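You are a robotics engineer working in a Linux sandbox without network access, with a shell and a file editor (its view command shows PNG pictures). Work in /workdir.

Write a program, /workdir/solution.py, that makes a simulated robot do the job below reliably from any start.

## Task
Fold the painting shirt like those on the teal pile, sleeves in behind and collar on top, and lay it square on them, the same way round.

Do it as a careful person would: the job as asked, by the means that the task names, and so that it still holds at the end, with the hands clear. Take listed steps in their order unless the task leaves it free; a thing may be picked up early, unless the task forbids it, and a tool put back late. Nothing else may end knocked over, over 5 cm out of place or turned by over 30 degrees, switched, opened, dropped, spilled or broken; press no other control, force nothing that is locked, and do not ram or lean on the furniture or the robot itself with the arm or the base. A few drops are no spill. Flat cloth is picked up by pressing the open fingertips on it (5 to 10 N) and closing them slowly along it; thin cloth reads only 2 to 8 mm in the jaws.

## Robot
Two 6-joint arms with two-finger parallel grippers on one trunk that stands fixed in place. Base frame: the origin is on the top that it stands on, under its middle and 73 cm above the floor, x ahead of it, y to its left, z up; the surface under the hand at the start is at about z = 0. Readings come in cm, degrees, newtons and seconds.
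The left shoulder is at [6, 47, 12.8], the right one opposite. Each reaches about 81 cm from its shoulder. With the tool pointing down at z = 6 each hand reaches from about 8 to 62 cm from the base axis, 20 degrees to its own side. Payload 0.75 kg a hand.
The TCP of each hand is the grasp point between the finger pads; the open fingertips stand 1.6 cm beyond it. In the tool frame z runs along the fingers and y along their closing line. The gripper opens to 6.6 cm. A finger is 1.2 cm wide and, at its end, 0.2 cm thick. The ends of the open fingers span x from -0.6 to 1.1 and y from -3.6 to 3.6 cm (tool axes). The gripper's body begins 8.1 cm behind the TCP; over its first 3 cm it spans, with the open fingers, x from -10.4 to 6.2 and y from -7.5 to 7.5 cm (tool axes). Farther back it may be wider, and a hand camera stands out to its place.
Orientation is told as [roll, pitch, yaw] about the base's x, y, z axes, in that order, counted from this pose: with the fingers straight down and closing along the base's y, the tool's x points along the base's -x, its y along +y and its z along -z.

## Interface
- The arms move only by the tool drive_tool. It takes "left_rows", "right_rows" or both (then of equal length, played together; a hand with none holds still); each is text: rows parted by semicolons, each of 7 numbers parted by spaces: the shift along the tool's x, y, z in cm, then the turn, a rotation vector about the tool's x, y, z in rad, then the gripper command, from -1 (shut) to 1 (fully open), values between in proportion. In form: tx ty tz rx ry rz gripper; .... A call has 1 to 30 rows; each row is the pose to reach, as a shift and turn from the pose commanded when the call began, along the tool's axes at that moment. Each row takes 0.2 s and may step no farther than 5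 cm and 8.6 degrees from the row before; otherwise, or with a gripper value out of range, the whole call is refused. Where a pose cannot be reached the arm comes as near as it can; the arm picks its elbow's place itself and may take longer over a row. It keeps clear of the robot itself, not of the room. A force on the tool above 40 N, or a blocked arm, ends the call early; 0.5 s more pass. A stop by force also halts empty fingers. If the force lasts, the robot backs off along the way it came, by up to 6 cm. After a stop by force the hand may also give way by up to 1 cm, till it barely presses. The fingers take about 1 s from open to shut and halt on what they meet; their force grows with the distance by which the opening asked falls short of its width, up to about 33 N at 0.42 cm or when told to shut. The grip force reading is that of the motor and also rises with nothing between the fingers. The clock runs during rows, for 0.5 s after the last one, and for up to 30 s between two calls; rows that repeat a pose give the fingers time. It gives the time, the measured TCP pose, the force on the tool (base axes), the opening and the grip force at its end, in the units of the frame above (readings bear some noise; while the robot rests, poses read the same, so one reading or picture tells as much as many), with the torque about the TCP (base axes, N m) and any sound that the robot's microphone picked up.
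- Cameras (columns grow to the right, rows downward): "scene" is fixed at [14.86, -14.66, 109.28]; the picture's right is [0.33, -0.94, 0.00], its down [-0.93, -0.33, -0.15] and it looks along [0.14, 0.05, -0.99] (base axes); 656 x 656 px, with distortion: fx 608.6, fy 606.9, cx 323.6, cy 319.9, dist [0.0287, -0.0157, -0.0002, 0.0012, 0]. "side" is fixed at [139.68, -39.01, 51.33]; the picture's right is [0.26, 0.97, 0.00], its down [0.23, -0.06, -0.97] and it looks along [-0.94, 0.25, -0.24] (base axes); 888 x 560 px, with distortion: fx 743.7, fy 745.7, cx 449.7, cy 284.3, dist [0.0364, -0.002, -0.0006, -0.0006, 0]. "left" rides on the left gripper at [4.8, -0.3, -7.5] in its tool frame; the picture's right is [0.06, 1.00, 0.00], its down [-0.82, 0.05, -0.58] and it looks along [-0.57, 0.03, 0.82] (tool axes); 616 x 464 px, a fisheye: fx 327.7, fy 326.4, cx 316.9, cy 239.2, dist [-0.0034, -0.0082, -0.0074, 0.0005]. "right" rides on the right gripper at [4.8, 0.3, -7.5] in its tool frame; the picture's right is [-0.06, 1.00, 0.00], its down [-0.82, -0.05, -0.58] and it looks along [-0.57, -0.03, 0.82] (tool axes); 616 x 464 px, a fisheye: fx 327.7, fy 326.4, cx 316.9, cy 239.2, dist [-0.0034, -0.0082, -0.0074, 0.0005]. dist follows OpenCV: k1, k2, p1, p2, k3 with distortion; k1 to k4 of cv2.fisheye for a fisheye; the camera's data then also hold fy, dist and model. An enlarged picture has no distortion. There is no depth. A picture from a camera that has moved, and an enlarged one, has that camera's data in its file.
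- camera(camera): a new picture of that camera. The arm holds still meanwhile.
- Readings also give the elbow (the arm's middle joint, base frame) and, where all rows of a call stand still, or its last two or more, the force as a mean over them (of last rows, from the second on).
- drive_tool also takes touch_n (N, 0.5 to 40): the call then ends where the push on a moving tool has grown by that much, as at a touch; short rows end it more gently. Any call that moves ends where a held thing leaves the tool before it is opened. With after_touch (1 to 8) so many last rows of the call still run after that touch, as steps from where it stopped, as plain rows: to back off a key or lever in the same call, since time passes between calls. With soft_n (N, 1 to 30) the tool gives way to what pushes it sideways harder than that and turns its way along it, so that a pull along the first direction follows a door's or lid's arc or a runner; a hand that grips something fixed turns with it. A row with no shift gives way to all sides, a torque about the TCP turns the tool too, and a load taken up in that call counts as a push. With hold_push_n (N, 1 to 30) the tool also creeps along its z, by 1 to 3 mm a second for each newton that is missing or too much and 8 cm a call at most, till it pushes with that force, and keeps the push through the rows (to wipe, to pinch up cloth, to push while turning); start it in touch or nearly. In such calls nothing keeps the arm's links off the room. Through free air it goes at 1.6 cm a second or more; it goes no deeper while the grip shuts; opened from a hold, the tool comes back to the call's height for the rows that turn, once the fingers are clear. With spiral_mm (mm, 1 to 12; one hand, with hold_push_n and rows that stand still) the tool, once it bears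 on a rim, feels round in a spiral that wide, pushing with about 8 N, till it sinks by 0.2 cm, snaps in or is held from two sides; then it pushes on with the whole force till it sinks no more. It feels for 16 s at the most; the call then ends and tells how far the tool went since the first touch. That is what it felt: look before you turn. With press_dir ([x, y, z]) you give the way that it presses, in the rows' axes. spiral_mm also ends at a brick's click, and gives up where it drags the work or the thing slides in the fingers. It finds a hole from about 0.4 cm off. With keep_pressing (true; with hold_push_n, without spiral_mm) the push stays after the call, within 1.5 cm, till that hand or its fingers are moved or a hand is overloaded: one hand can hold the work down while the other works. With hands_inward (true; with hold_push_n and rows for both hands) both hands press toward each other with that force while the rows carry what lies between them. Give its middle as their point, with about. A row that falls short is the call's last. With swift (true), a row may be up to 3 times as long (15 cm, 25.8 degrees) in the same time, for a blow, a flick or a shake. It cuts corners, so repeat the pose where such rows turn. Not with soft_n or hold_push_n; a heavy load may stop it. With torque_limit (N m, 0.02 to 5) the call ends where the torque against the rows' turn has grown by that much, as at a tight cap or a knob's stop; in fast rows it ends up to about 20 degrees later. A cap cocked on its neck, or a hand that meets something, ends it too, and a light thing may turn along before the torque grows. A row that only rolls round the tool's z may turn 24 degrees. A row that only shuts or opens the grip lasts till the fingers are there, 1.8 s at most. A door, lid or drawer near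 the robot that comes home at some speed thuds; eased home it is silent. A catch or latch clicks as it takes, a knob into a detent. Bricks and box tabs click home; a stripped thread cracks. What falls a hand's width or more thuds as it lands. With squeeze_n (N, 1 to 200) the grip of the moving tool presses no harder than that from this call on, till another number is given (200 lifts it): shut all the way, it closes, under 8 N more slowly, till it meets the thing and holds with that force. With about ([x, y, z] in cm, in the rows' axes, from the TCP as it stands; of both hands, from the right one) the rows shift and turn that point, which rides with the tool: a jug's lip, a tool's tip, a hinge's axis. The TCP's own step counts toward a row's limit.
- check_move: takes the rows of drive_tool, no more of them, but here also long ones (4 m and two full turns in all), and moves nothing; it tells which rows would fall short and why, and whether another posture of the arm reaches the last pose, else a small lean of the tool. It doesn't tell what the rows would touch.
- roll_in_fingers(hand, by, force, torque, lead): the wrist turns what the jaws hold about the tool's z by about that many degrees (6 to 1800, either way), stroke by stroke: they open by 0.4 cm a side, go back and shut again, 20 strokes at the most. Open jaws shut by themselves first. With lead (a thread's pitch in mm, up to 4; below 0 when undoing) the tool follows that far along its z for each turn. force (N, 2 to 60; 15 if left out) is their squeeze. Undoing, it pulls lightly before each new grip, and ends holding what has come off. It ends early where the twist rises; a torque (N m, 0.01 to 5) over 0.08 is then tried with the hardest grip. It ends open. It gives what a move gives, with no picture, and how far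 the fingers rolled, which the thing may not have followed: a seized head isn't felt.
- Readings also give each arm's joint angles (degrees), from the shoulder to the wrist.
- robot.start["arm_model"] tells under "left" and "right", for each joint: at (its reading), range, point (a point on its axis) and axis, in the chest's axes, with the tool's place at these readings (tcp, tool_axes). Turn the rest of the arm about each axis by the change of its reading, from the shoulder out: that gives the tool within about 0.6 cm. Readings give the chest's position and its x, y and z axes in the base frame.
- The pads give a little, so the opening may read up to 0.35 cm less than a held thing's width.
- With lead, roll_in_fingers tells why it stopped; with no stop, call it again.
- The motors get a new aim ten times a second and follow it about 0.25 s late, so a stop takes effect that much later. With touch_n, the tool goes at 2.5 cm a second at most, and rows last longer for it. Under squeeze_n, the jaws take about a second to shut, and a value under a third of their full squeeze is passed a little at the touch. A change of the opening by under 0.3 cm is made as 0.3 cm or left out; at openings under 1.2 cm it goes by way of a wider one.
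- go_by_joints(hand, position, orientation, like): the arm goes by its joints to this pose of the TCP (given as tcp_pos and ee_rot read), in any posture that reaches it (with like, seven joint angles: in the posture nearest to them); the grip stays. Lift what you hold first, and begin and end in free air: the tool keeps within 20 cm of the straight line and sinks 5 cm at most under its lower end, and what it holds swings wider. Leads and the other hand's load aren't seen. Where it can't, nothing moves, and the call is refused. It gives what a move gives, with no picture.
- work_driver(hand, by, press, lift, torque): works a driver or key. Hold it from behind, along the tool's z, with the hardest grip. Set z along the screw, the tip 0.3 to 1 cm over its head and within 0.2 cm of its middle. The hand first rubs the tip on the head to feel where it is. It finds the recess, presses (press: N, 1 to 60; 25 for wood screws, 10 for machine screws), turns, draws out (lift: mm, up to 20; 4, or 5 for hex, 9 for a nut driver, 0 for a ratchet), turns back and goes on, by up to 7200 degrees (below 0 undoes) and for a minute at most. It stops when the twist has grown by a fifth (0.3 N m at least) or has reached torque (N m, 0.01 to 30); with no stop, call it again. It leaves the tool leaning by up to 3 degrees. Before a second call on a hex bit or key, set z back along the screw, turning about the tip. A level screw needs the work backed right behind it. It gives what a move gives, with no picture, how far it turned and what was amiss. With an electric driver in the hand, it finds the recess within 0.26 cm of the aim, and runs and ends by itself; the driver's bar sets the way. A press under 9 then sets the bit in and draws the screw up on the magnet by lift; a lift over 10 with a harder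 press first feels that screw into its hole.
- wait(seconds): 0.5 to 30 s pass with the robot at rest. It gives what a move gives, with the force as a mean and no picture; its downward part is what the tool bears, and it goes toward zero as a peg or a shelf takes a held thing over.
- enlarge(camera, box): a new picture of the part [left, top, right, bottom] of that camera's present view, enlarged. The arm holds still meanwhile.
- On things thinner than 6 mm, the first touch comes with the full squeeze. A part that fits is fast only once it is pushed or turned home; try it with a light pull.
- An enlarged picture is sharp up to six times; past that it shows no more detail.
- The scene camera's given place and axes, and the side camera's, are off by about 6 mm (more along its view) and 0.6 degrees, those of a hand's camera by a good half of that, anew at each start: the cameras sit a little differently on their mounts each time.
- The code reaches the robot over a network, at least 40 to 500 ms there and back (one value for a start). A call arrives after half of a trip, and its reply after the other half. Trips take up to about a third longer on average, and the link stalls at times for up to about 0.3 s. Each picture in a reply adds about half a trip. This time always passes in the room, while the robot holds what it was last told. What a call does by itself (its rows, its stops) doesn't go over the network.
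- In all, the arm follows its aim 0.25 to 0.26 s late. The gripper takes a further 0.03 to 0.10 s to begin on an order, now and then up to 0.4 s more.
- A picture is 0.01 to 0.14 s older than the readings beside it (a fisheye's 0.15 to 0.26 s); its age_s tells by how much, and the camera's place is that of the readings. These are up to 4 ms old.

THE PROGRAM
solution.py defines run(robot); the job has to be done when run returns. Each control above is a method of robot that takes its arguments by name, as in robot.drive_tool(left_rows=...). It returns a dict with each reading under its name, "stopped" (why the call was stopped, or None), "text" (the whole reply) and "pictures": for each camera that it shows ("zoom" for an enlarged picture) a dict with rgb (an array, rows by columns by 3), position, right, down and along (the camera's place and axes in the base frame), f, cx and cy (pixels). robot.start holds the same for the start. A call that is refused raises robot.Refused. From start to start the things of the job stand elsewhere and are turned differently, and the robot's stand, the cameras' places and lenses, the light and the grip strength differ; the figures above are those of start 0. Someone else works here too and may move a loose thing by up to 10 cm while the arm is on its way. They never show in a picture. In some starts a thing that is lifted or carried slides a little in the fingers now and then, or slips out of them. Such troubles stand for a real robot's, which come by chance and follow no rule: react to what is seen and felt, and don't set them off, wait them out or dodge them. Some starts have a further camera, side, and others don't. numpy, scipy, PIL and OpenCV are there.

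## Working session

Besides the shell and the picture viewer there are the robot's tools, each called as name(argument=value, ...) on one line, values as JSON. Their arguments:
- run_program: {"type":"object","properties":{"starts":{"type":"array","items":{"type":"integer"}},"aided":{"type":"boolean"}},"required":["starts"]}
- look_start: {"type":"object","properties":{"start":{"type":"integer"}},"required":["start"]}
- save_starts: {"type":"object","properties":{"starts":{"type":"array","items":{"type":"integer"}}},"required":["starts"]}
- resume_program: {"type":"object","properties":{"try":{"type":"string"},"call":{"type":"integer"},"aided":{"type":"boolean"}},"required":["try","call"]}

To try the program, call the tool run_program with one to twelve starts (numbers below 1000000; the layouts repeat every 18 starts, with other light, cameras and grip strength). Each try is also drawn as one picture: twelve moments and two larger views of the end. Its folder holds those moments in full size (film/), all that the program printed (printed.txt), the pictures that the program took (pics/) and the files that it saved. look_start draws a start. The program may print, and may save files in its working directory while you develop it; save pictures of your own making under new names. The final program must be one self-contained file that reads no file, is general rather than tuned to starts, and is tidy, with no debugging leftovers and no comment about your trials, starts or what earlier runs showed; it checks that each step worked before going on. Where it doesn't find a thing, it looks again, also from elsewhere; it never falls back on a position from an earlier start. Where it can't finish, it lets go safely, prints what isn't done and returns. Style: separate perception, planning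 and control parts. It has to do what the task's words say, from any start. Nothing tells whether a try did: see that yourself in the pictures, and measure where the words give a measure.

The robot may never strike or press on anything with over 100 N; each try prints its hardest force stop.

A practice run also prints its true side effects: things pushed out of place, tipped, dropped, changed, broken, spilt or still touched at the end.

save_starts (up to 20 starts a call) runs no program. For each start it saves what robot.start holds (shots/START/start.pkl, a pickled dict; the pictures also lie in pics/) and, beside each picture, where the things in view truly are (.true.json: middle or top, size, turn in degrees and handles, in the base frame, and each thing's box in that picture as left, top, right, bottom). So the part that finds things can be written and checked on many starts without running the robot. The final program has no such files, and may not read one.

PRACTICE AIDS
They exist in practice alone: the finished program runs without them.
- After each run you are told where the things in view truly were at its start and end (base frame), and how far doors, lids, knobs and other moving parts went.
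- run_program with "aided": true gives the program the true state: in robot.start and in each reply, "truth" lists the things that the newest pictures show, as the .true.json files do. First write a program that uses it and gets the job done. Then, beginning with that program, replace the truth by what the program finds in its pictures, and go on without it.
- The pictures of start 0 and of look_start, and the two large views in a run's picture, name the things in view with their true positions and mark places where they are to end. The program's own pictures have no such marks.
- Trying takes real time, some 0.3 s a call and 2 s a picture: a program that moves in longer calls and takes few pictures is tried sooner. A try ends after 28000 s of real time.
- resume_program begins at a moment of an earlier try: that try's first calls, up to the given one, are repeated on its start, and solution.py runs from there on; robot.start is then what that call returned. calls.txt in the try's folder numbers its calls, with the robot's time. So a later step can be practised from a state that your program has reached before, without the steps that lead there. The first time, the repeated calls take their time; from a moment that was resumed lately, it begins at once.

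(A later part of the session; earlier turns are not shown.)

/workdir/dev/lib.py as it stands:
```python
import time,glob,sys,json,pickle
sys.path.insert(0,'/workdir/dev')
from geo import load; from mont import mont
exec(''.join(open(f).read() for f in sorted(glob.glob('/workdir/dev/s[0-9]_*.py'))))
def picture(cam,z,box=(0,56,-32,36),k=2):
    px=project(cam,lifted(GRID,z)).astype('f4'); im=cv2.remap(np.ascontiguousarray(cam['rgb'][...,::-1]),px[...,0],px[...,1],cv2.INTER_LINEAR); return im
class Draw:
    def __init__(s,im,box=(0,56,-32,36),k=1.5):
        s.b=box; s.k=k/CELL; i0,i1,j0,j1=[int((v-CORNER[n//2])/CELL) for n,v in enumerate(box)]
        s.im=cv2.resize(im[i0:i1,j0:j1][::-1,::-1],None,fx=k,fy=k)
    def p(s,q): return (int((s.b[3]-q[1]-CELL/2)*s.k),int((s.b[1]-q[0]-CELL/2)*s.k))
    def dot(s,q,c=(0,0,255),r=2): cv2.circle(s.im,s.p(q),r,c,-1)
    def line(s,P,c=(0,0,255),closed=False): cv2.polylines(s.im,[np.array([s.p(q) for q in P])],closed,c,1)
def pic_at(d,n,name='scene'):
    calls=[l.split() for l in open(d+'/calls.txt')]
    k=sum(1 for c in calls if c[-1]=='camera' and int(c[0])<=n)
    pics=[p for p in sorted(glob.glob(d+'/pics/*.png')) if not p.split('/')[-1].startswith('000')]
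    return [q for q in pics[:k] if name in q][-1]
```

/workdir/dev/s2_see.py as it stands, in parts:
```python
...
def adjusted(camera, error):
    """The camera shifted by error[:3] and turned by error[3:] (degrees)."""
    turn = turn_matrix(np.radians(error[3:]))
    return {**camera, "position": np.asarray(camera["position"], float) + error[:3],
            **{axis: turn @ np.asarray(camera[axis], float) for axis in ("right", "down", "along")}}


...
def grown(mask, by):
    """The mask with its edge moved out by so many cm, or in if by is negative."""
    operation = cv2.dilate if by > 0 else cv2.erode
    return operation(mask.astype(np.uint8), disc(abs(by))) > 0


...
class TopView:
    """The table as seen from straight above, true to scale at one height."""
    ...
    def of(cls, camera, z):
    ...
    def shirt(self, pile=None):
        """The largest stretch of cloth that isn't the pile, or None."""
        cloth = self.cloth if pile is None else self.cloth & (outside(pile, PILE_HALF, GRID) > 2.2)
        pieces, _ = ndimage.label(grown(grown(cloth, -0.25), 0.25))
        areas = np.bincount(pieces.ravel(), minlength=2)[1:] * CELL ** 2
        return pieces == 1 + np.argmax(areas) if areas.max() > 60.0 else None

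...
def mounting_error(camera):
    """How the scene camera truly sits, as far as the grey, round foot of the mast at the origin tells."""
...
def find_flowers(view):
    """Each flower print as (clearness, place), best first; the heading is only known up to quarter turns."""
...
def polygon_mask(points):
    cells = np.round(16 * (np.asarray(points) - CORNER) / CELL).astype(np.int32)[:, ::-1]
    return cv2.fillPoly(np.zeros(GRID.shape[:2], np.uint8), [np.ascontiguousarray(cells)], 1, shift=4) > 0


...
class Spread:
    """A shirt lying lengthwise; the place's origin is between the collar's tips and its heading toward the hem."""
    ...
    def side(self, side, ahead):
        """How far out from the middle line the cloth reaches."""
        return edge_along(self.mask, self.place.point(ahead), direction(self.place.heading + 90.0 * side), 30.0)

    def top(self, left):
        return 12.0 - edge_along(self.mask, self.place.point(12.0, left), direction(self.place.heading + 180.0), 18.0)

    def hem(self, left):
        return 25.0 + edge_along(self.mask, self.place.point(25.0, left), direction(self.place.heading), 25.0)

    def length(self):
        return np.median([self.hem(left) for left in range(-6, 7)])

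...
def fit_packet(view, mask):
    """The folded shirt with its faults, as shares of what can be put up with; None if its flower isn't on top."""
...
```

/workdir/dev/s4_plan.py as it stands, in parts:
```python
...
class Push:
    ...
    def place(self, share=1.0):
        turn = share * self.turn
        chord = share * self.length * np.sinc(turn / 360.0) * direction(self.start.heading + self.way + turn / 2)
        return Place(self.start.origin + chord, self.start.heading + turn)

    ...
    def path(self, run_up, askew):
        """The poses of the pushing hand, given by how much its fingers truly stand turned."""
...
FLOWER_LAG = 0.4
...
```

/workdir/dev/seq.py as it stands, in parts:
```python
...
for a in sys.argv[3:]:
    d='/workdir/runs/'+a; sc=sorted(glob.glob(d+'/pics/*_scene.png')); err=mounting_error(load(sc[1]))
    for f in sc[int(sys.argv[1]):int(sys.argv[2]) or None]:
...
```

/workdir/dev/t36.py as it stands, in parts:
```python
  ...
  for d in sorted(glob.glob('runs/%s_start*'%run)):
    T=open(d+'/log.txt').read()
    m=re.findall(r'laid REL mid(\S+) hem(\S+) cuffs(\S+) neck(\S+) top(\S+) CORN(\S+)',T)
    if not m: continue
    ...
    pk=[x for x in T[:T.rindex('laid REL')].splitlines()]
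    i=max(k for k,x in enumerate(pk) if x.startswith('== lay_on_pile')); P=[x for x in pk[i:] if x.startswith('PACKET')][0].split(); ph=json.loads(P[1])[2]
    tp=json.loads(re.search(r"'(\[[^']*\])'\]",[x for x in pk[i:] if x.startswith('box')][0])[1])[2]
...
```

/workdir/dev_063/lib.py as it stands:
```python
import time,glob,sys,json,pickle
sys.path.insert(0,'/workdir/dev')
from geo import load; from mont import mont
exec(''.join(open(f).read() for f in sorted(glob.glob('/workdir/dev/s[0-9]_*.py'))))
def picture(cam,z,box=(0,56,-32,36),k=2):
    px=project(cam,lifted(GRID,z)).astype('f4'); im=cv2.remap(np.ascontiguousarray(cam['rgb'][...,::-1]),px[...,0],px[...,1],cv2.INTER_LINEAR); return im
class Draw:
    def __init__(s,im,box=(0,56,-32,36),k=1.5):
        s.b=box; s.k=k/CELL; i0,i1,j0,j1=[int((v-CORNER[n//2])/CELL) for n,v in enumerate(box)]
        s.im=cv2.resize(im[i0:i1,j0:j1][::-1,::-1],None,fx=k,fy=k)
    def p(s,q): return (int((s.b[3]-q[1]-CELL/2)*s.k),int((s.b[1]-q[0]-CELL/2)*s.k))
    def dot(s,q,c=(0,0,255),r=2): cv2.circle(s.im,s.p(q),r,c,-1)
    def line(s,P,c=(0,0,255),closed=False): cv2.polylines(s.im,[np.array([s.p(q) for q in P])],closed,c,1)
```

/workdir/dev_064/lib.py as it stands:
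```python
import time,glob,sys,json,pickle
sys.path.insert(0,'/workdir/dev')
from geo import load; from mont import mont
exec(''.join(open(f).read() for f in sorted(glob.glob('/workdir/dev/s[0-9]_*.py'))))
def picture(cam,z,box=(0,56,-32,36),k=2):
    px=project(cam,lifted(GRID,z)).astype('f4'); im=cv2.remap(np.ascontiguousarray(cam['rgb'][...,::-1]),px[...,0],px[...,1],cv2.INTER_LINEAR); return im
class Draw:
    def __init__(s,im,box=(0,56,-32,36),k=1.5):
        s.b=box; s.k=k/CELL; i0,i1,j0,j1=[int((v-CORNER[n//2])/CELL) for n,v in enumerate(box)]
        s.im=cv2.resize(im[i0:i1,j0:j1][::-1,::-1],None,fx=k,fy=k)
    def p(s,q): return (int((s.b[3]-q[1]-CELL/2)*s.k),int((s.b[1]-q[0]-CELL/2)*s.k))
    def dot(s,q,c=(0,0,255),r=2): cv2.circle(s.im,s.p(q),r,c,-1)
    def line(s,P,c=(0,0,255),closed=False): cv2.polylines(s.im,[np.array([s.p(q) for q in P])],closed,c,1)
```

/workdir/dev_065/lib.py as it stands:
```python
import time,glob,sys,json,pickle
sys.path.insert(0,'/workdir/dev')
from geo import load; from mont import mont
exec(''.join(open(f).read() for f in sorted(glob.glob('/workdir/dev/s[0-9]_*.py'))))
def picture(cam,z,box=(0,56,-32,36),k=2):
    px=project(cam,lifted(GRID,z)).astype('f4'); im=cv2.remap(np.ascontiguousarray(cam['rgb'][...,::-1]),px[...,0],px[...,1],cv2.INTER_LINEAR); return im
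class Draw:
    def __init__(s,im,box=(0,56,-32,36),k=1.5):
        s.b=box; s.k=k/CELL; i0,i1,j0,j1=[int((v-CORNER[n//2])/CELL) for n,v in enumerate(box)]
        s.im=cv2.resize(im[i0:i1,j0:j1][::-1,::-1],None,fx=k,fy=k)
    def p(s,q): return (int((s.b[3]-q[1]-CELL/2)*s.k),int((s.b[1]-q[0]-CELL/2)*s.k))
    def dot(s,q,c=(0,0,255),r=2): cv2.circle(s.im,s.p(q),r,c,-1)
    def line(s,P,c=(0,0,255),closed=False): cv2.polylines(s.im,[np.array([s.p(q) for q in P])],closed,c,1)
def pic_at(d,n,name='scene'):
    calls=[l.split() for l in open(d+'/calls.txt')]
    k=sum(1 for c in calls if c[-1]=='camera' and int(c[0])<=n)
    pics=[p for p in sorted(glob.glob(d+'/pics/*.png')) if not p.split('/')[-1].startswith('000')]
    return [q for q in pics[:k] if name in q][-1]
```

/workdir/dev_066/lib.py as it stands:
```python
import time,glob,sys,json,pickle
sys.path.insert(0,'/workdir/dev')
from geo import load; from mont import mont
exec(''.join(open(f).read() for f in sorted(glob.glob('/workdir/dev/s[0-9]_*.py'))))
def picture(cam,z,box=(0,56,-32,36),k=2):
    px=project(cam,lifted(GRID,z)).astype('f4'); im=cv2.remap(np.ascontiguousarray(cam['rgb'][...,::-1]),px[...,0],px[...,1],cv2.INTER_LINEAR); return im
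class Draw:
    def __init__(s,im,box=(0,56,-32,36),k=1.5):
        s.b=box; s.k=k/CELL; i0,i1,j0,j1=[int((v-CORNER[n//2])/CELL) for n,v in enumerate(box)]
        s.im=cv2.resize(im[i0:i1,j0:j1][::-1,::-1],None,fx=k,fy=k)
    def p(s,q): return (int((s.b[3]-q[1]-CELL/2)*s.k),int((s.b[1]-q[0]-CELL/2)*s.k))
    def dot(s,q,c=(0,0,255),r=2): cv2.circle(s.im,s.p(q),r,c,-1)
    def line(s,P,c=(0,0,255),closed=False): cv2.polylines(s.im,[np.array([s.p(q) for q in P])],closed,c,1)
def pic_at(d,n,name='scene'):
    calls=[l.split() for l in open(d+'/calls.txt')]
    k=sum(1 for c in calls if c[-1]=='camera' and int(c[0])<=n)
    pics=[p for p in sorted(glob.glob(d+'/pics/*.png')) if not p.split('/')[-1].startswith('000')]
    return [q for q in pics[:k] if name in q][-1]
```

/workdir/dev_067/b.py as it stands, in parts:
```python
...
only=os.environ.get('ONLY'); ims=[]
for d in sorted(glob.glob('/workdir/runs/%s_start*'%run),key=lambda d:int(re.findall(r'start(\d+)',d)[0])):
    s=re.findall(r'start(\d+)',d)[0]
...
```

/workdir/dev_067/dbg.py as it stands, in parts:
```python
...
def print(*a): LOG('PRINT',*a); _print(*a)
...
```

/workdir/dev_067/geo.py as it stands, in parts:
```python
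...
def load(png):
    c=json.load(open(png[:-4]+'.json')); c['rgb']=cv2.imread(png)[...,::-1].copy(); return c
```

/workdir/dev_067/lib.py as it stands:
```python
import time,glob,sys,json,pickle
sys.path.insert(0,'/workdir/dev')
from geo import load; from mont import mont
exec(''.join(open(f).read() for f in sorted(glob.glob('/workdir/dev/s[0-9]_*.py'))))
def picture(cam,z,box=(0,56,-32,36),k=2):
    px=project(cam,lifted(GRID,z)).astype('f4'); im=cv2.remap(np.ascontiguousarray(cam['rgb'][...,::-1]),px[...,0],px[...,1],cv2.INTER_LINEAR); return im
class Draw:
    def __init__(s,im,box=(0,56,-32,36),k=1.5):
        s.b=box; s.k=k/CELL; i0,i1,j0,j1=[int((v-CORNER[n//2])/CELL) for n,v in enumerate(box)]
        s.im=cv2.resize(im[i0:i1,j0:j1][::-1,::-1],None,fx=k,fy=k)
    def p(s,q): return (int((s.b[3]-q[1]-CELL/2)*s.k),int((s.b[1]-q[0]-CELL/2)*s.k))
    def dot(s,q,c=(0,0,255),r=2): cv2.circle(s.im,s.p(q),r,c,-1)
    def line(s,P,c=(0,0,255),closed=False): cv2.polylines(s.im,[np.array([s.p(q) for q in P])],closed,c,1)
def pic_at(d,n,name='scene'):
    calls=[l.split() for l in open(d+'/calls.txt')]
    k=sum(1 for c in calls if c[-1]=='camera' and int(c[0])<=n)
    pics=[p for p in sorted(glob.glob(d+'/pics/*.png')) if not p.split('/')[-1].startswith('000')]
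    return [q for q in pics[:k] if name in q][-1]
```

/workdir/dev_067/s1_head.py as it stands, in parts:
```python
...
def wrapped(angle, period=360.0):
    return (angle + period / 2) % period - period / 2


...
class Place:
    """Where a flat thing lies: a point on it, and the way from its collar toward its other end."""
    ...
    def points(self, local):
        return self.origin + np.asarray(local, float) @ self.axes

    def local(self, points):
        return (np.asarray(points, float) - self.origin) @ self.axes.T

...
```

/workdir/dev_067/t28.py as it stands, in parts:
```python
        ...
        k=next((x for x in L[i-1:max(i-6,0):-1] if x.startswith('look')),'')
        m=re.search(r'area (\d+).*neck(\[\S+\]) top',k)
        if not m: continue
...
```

View /workdir/dev/m1.png

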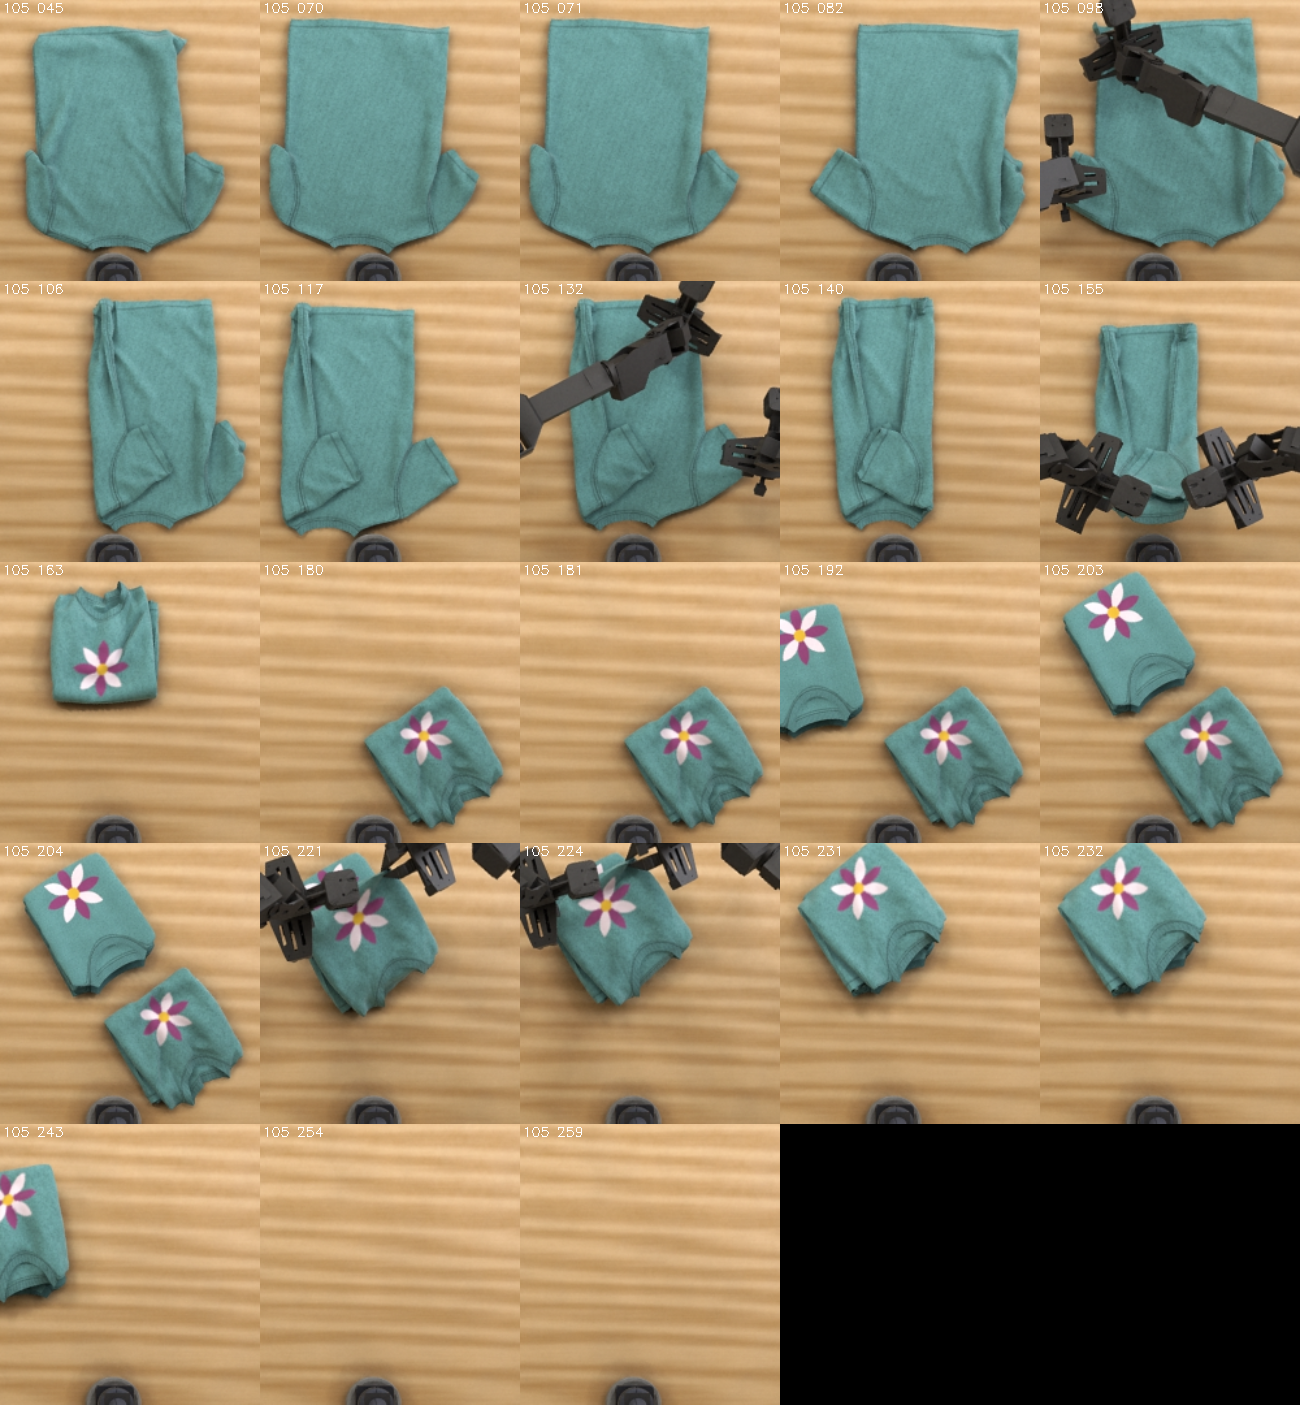

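```bash
cd /workdir && cat > dev/t37.py <<'E'
import sys; sys.path.insert(0,'/workdir/dev')
from lib import *
R=[]
for run in sys.argv[1:]:
  for d in sorted(glob.glob('/workdir/runs/%s_start*'%run)):
    L=open(d+'/log.txt').read().splitlines(); sc=sorted(glob.glob(d+'/pics/*_scene.png')); err=mounting_error(load(sc[1]))
    for i,l in enumerate(L):
        if not l.startswith('DRAWN'): continue
        j=max(k for k in range(i) if L[k].startswith('STRIP')); st=json.loads(L[j].split()[1]); P=Place(np.array(st[:2]),st[2])
        lk=[x for x in L[:j] if x.startswith('look')][-1]; n0=int(lk.split()[1][1:]); neck0=json.loads(re.search(r'neck(\[\S+\])',lk)[1])
        nx=next((x for x in L[i:] if x.startswith('look') and 'neck' in x),None)
        if nx is None or any(x.startswith('PRINT') for x in L[i:L.index(nx)]): continue
        neck1=json.loads(re.search(r'neck(\[\S+\])',nx)[1])
        nr=int(re.search(r'#(\d+)',[x for x in L[:i] if 'drive #' in x][-1])[1])+1
        v0=TopView.of(adjusted(load(pic_at(d,n0)),err),0.5); v1=TopView.of(adjusted(load(pic_at(d,nr)),err),0.5)
        m0=v0.cloth&polygon_mask(P.points([(-3,-14),(-3,14),(46,14),(46,-14)])); s0=Spread(P,m0); s1=Spread(P,v1.cloth&grown(m0,2.0))
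        mid=lambda s,rows: np.mean([(s.side(1,r)-s.side(-1,r))/2 for r in rows]); wid=lambda s,rows: np.mean([(s.side(1,r)+s.side(-1,r)) for r in rows])
        h=s1.length(); c=mid(s0,range(4,10)); e=mid(s1,h-np.arange(1.5,7))
        disp=(P.local(neck1[:2])-P.local(neck0[:2]))[1]
        sh=[json.loads(x.split()[1]) for x in L[j:i] if x.startswith('  shift')][-2:]
        pin=[(re.search(r'pinched (.)(\[.*?\]) want(\[.*?\])',x)) for x in L[j:i] if x.startswith('  pinched')]; g={m[1]:json.loads(m[2]) for m in pin}
        dr=[x for x in L[i:L.index(nx)] if 'drive #' in x]; land=[x for x in dr if re.search(r'o0\.\d+ r',x)][-1]; er=[json.loads(v)[1] for v in re.findall(r'err(\[.*?\])',land)]
        R.append([disp-(e-c),disp,c,e,P.heading,sh[0][1],sh[1][1],g['l'][0]-g['r'][0],wid(s0,range(4,10)),wid(s1,h-np.arange(1.5,7)),P.origin[1]])
        print(d[14:],'err %.1f disp %.1f collar %.1f hem %.1f heading %.1f shift %.2f %.2f dx %.1f widths %.1f %.1f y %.1f'%tuple(R[-1]),er)
R=np.array(R); np.set_printoptions(suppress=True,linewidth=200); print(R.mean(0).round(2)); print(R.std(0).round(2)); print(np.corrcoef(R.T)[:2].round(1))
E
python3 dev/t37.py 063 064 065 066
```

```text
063_start50 err 0.6 disp -0.1 collar 0.0 hem -0.6 heading 4.8 shift -0.00 0.75 dx -0.7 widths 18.1 18.7 y 1.5 [-0.1, 0.3]
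063_start51 err -0.3 disp -0.4 collar -0.3 hem -0.4 heading 1.7 shift 0.25 0.25 dx -0.2 widths 17.7 18.2 y 1.8 [-0.2, 0.2]
063_start52 err -1.1 disp -0.6 collar 0.1 hem 0.6 heading 2.9 shift 0.50 0.50 dx -1.0 widths 19.2 18.4 y 1.8 [-0.1, 0.3]
063_start53 err 0.2 disp 0.8 collar -0.1 hem 0.5 heading 3.9 shift 0.50 0.50 dx -0.3 widths 18.4 18.1 y 1.1 [-0.1, 0.2]
063_start54 err 0.2 disp -0.1 collar 0.1 hem -0.2 heading 4.9 shift -0.25 -0.00 dx -0.4 widths 19.2 15.5 y 1.0 [-0.2, 0.2]
063_start55 err 0.7 disp 0.6 collar -0.2 hem -0.3 heading -0.1 shift -0.25 -0.00 dx 0.6 widths 17.2 19.0 y 2.5 [-0.2, 0.2]
063_start56 err -0.9 disp -0.3 collar -0.1 hem 0.4 heading 1.5 shift -0.50 0.25 dx 0.6 widths 18.2 17.9 y 2.2 [-0.4, 0.2]
063_start57 err -0.7 disp -0.6 collar -0.2 hem -0.1 heading 7.3 shift -0.00 0.25 dx -1.1 widths 18.1 19.0 y -0.2 [-0.3, 0.3]
063_start58 err 0.4 disp 0.4 collar -0.2 hem -0.2 heading 2.3 shift 0.75 -0.25 dx -0.1 widths 17.5 17.7 y 1.0 [-0.1, 0.3]
063_start58 err 0.9 disp 0.6 collar 0.1 hem -0.1 heading 1.9 shift 0.50 -0.25 dx -0.8 widths 18.3 19.3 y 0.9 [-0.1, 0.3]
063_start59 err 0.4 disp 0.0 collar -0.0 hem -0.3 heading 1.3 shift -1.00 -0.50 dx 1.3 widths 17.9 19.4 y 2.1 [-0.3, 0.4]Traceback (most recent call last):
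  File "/workdir/dev/t37.py", line 22, in <module>
    dr=[x for x in L[i:L.index(nx)] if 'drive #' in x]; land=[x for x in dr if re.search(r'o0\.\d+ r',x)][-1]; er=[json.loads(v)[1] for v in re.findall(r'err(\[.*?\])',land)]
                                                             ~~~~~~~~~~~~~~~~~~~~~~~~~~~~~~~~~~~~~~~~~~~~^^^^
IndexError: list index out of range
```

```bash
cd /workdir && sed -i "s/land=\[x for x in dr if re.search(r'o0\\\\.\\\\d+ r',x)\]\[-1\]/land=(['']+[x for x in dr if re.search(r'o0\\\\.\\\\d+ r',x)])[-1]/" dev/t37.py && python3 dev/t37.py 063 064 065 066 | tail -42
```

```text
063_start59 err 0.6 disp 0.3 collar -0.4 hem -0.7 heading 1.4 shift -1.00 -0.25 dx 0.0 widths 18.3 17.8 y 1.1 []
063_start60 err -1.4 disp -1.1 collar -0.1 hem 0.3 heading 1.2 shift -0.00 -0.25 dx 0.2 widths 17.9 20.1 y 1.3 [-0.2, 0.2]
063_start61 err 0.3 disp 0.1 collar 0.0 hem -0.2 heading 2.3 shift -0.25 -0.25 dx -0.6 widths 18.8 18.5 y 2.2 [-0.3, 0.3]
064_start62 err -0.3 disp 0.0 collar -0.3 hem 0.1 heading 3.8 shift 0.75 1.25 dx -1.6 widths 16.6 18.2 y 1.7 [-0.3, 0.2]
064_start63 err -0.4 disp -0.8 collar 0.1 hem -0.3 heading 2.1 shift -1.00 -1.00 dx 1.3 widths 18.5 17.7 y 1.3 [-0.4, 0.2]
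064_start64 err 0.3 disp 0.5 collar -0.1 hem -0.0 heading 3.1 shift -0.25 -1.25 dx -0.8 widths 17.9 21.2 y 1.4 [-0.1, 0.3]
064_start65 err -0.7 disp -0.6 collar -0.2 hem -0.1 heading 1.7 shift 0.75 -0.00 dx -0.2 widths 18.3 17.9 y 2.1 [-0.2, 0.2]
064_start66 err -0.1 disp -0.5 collar -0.0 hem -0.4 heading 2.1 shift 0.25 -0.75 dx 1.2 widths 18.0 18.1 y 2.4 [-0.1, 0.2]
064_start67 err -0.1 disp -0.6 collar 0.0 hem -0.4 heading 2.4 shift 0.75 -1.00 dx 0.1 widths 18.3 17.9 y 2.0 [-0.4, 0.3]
064_start70 err -0.4 disp -0.2 collar -0.0 hem 0.2 heading 4.1 shift -0.00 0.75 dx 0.1 widths 18.8 17.6 y 2.1 [-0.2, 0.1]
064_start73 err 0.9 disp 0.3 collar -0.1 hem -0.7 heading 2.0 shift -0.25 -0.25 dx -0.5 widths 19.4 17.4 y 2.0 [-0.1, 0.1]
064_start74 err -0.8 disp -0.2 collar -0.1 hem 0.4 heading 0.6 shift -0.00 0.75 dx 0.1 widths 19.0 18.0 y 1.5 [-0.3, 0.1]
064_start76 err 0.8 disp 0.1 collar -0.1 hem -0.7 heading 1.8 shift -0.25 -0.25 dx 1.1 widths 18.5 17.4 y 2.0 [-0.2, 0.2]
064_start77 err -0.1 disp 0.3 collar -0.1 hem 0.3 heading 1.4 shift -1.50 -0.50 dx 1.0 widths 17.5 17.4 y 1.8 [-0.2, 0.2]
065_start79 err -0.7 disp -0.4 collar -0.1 hem 0.2 heading 0.4 shift 0.25 1.00 dx -0.1 widths 18.7 17.1 y 3.1 [-0.2, 0.1]
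065_start80 err -0.2 disp -0.1 collar -0.1 hem -0.0 heading 2.0 shift 0.75 0.75 dx 0.3 widths 18.4 18.3 y 1.8 [-0.2, 0.2]
065_start81 err 0.3 disp 0.2 collar 0.1 hem 0.0 heading 5.7 shift -0.00 -0.50 dx -0.9 widths 18.7 18.8 y 0.5 [-0.4, 0.4]
065_start82 err 0.1 disp 0.1 collar 0.1 hem 0.1 heading 3.1 shift 0.25 -0.00 dx -0.8 widths 19.3 16.9 y 1.4 [-0.3, 0.2]
065_start82 err -0.8 disp -0.7 collar -0.1 hem 0.1 heading 3.0 shift -0.25 -0.25 dx 0.9 widths 20.0 15.9 y 1.4 [-0.2, 0.1]
065_start83 err -1.3 disp -0.5 collar -0.1 hem 0.8 heading 7.3 shift 0.50 1.00 dx -0.7 widths 18.3 16.4 y 0.1 [-0.2, 0.1]
065_start84 err -0.0 disp 0.1 collar -0.0 hem 0.1 heading 2.2 shift -0.00 -0.00 dx -1.2 widths 18.4 18.1 y 1.7 [-0.2, 0.3]
065_start86 err 1.0 disp 0.6 collar -0.3 hem -0.7 heading -0.3 shift -0.50 2.00 dx 1.6 widths 17.8 18.1 y 3.6 [-0.0, 0.5]
065_start87 err -0.3 disp -0.5 collar -0.1 hem -0.4 heading 2.4 shift -0.50 -0.00 dx -0.4 widths 18.1 17.3 y 1.6 [-0.3, 0.1]
065_start88 err -0.5 disp -0.2 collar -0.2 hem 0.0 heading 1.3 shift 0.75 0.25 dx -0.1 widths 18.3 19.3 y 2.3 [-0.1, 0.3]
065_start89 err -0.4 disp 0.0 collar -0.0 hem 0.4 heading 5.4 shift -1.00 -0.00 dx -0.7 widths 19.7 18.1 y 1.6 [-0.1, 0.2]
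065_start90 err 1.1 disp 0.2 collar -0.2 hem -1.2 heading 1.8 shift -0.25 -0.50 dx -0.4 widths 17.8 18.2 y 1.3 [-0.1, 0.1]
066_start100 err -1.3 disp -1.2 collar -0.1 hem 0.0 heading 4.7 shift 0.75 -0.50 dx 0.0 widths 18.4 17.9 y 0.4 [-0.2, 0.1]
066_start101 err -1.8 disp -1.1 collar 0.1 hem 0.8 heading 3.8 shift 1.50 0.50 dx -0.5 widths 18.3 16.8 y 1.5 [-0.3, 0.2]
066_start102 err 0.1 disp -0.7 collar -0.1 hem -0.9 heading 1.8 shift 0.50 -0.75 dx 0.2 widths 19.9 18.9 y 2.2 [-0.3, 0.1]
066_start91 err -0.4 disp -0.3 collar -0.1 hem -0.1 heading 2.5 shift -0.00 -0.25 dx 0.9 widths 16.3 19.3 y 1.8 [-0.5, 0.3]
066_start92 err -1.5 disp -0.7 collar -0.1 hem 0.7 heading 0.5 shift -1.00 0.75 dx 0.4 widths 18.6 18.2 y 2.4 [-0.1, 0.2]
066_start93 err -0.7 disp -0.7 collar -0.1 hem -0.1 heading 5.2 shift -0.00 -0.00 dx -1.1 widths 18.3 15.8 y 1.0 [-0.3, 0.3]
066_start94 err 1.1 disp 0.8 collar -0.0 hem -0.4 heading 2.4 shift -0.00 -1.00 dx -0.4 widths 17.9 18.1 y 1.2 []
066_start95 err 1.8 disp 0.8 collar -0.2 hem -1.2 heading 0.2 shift -2.25 0.25 dx 0.1 widths 20.1 18.9 y 2.2 [-0.4, 0.4]
066_start96 err 0.2 disp -0.0 collar -0.1 hem -0.3 heading 1.7 shift -0.50 0.25 dx -0.5 widths 18.3 20.5 y 1.4 [-0.1, 0.3]
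066_start97 err -0.5 disp -0.3 collar -0.1 hem 0.1 heading 2.9 shift 0.25 1.00 dx 0.0 widths 18.7 17.6 y 2.2 [-0.3, 0.2]
066_start98 err -0.7 disp -0.3 collar -0.2 hem 0.2 heading 1.3 shift 0.75 -0.00 dx 0.6 widths 17.4 18.7 y 2.4 [-0.1, 0.2]
066_start99 err 1.3 disp 0.8 collar -0.0 hem -0.5 heading -0.3 shift -0.75 0.25 dx -0.5 widths 18.7 18.1 y 2.3 [-0.2, 0.2]
[-0.11 -0.13 -0.09 -0.11  2.52 -0.05  0.06 -0.08 18.36 18.12  1.67]
[0.79 0.52 0.11 0.45 1.76 0.68 0.64 0.73 0.76 1.08 0.7 ]
[[ 1.   0.8 -0.1 -0.8 -0.3 -0.4 -0.2  0.   0.   0.2  0.2]
 [ 0.8  1.  -0.1 -0.4 -0.3 -0.4  0.  -0.1 -0.   0.2  0.1]]
```

```bash
cd /workdir && cat > dev/t38.py <<'E'
import sys; sys.path.insert(0,'/workdir/dev')
from lib import *
R=[]
for run in sys.argv[1:]:
  for d in sorted(glob.glob('/workdir/runs/%s_start*'%run)):
    T=open(d+'/log.txt').read(); m=re.findall(r'laid REL mid(\S+) hem(\S+) cuffs(\S+) neck(\S+) top(\S+) CORN(\S+)',T)
    if not m: continue
    def angles(neck,C):
        o=np.argsort(-C[:,0]); fr=C[o[:2]]; re_=C[o[2:]]; fr=fr[np.argsort(-fr[:,1])]
        return np.degrees([np.arctan2(fr[1,0]-fr[0,0],fr[0,1]-fr[1,1]),np.arctan2(fr[:,1].mean()-re_[:,1].mean(),fr[:,0].mean()-re_[:,0].mean()),np.arctan2(fr[:,1].mean()-neck[1],fr[:,0].mean()-neck[0])])
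    fin=angles(np.array(json.loads(m[-1][3])),np.array(json.loads(m[-1][5])))
    L=T[:T.rindex('laid REL')].splitlines(); sc=sorted(glob.glob(d+'/pics/*_scene.png')); err=mounting_error(load(sc[1]))
    i=max(k for k,x in enumerate(L) if x.startswith('== lay_on_pile')); st=json.loads([x for x in L[:i] if x.startswith('stack')][-1].split()[1]); pile=Place(np.array(st[:2]),st[2])
    ms=[k for k in range(i,len(L)) if L[k].startswith('MISS')][-2:]
    lk=[x for x in L[i:ms[0]] if x.startswith('look')][-1]; v=TopView.of(adjusted(load(pic_at(d,int(lk.split()[1][1:]))),err),1.5); pk=fit_packet(v,v.shirt(pile)); f0=wrapped(pk.flower.heading-pk.place.heading,90)
    row=[fin.mean(),f0]
    for k,z,short in zip(ms,(9.5,7.1),(5.9,2.1)):
        n=int(re.search(r'#(\d+)',[x for x in L[:k] if 'drive #' in x][-1])[1])+1; v=TopView.of(adjusted(load(pic_at(d,n)),err),z)
        ex=pile.points(pk.place.local(pk.flower.origin)-[FLOWER_LAG+short,0]); fl=[f for _,f in find_flowers(v) if np.linalg.norm(f.origin-ex)<3.5]
        mm=re.search(r'neck(\S+) top\S+ CORN(\S+)',L[k]); a=angles(np.array(json.loads(mm[1])),np.array(json.loads(mm[2])))
        row+=[wrapped(fl[0].heading-pile.heading,90) if fl else np.nan,a.mean()]
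    R.append(row); print(d[14:],np.round(row,1))
R=np.array(R); R=R[~np.isnan(R).any(1)]; np.set_printoptions(suppress=True,linewidth=200); print(R.mean(0).round(2)); print(R.std(0).round(2)); print(np.corrcoef(R.T)[:1].round(2))
for c in (2,4):
    X=np.c_[np.ones(len(R)),R[:,c],R[:,1]]; k,*_=np.linalg.lstsq(X,R[:,0],rcond=None); print(k.round(2),(R[:,0]-X@k).std())
E
python3 dev/t38.py 064 065 066
```

```text
064_start62 [ 3.8  2.  -3.9  0.7 -0.2  1. ]
064_start63 [ 0.4  0.  -4.1  0.4 -2.2  0.5]
064_start64 [ 2.7  3.  -1.   1.1  2.7  2.2]
064_start66 [-4.8  1.  -8.9 -3.5 -5.8 -3.5]
064_start67 [-1.2  3.  -3.7 -1.6 -4.5 -1.7]
064_start70 [3.  2.  5.8 3.4 4.  2.4]
064_start73 [-4.2  0.  -3.7 -5.5 -3.7 -4.6]
064_start74 [ 0.6 -3.  -1.9 -1.  -4.  -1. ]
064_start76 [-1.7  1.  -3.5 -0.7  1.1 -0.5]
064_start77 [ 5.  -1.  -2.8 -1.9  0.4 -0.1]
065_start79 [ 1.2  0.  -2.5 -1.5 -3.5 -2. ]
065_start80 [  3.3   0.  -10.9  -4.3  -7.4  -2.9]
065_start81 [-0.6 -2.  -3.2 -2.3 -1.3 -3.1]
065_start83 [ 1.   1.   2.8 -1.8  2.2 -1.2]
065_start84 [ 0.3  3.  -0.8 -2.2 -0.2 -1.7]
065_start86 [ 2.5  2.  -1.5  0.9  4.2  1.3]
065_start87 [6.  4.  3.7 3.5 6.5 3.9]
065_start88 [ 1.4 -3.  -2.2 -0.9 -0.3  0.2]
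065_start89 [ 4.5  4.  -5.2  0.9  1.9  0.6]
065_start90 [3.5 5.  0.6 1.7 4.4 2.4]
066_start100 [-3.3 -1.  -1.5 -1.5 -3.1 -2.2]
066_start101 [-4.8 -3.  -6.6 -6.3 -6.7 -5.7]
066_start102 [-1.5 -1.  -5.4 -1.8 -4.9 -2.2]
066_start91 [ 1.8 -2.   1.1  1.7 -2.1  0.9]
066_start92 [ 2.9 -2.   0.4  1.3  0.   3. ]
066_start93 [5.9 3.  1.2 2.5 3.9 3.4]
066_start94 [-2.7  4.  -6.  -2.2 -0.2 -2. ]
066_start95 [ 3.2  2.  -9.7 -2.3 -2.2 -0.5]
066_start96 [2.8 1.  2.9 1.1 4.7 1.5]
066_start97 [ 3.  -3.  -2.  -0.8 -1.1 -0.6]
066_start98 [ 0.6 -0.  -6.7 -3.9 -3.4 -1.9]
066_start99 [5.9 0.  2.3 2.1 4.8 1.4]
[ 1.27  0.63 -2.4  -0.77 -0.5  -0.39]
[3.02 2.29 3.85 2.4  3.64 2.3 ]
[[1.   0.27 0.43 0.71 0.65 0.8 ]]
[1.84 0.32 0.3 ] 2.642414871428474
[ 1.62  0.58 -0.11] 2.2747475298862385
```

```bash
cd /workdir && cmp solution.py solution_067.py && cat dev/s[0-9]_*.py | cmp - solution.py && wc -l solution.py dev/s[0-9]_*.py && ls
```

```text
  2223 solution.py
    82 dev/s1_head.py
   646 dev/s2_see.py
   388 dev/s3_control.py
   607 dev/s4_plan.py
   500 dev/s5_job.py
  4446 total
__pycache__
dev
dev_050
dev_052
dev_055
dev_057
dev_058
dev_062
dev_063
dev_064
dev_065
dev_066
dev_067
pics
runs
shots
solution.py
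solution_067.py
start0
```

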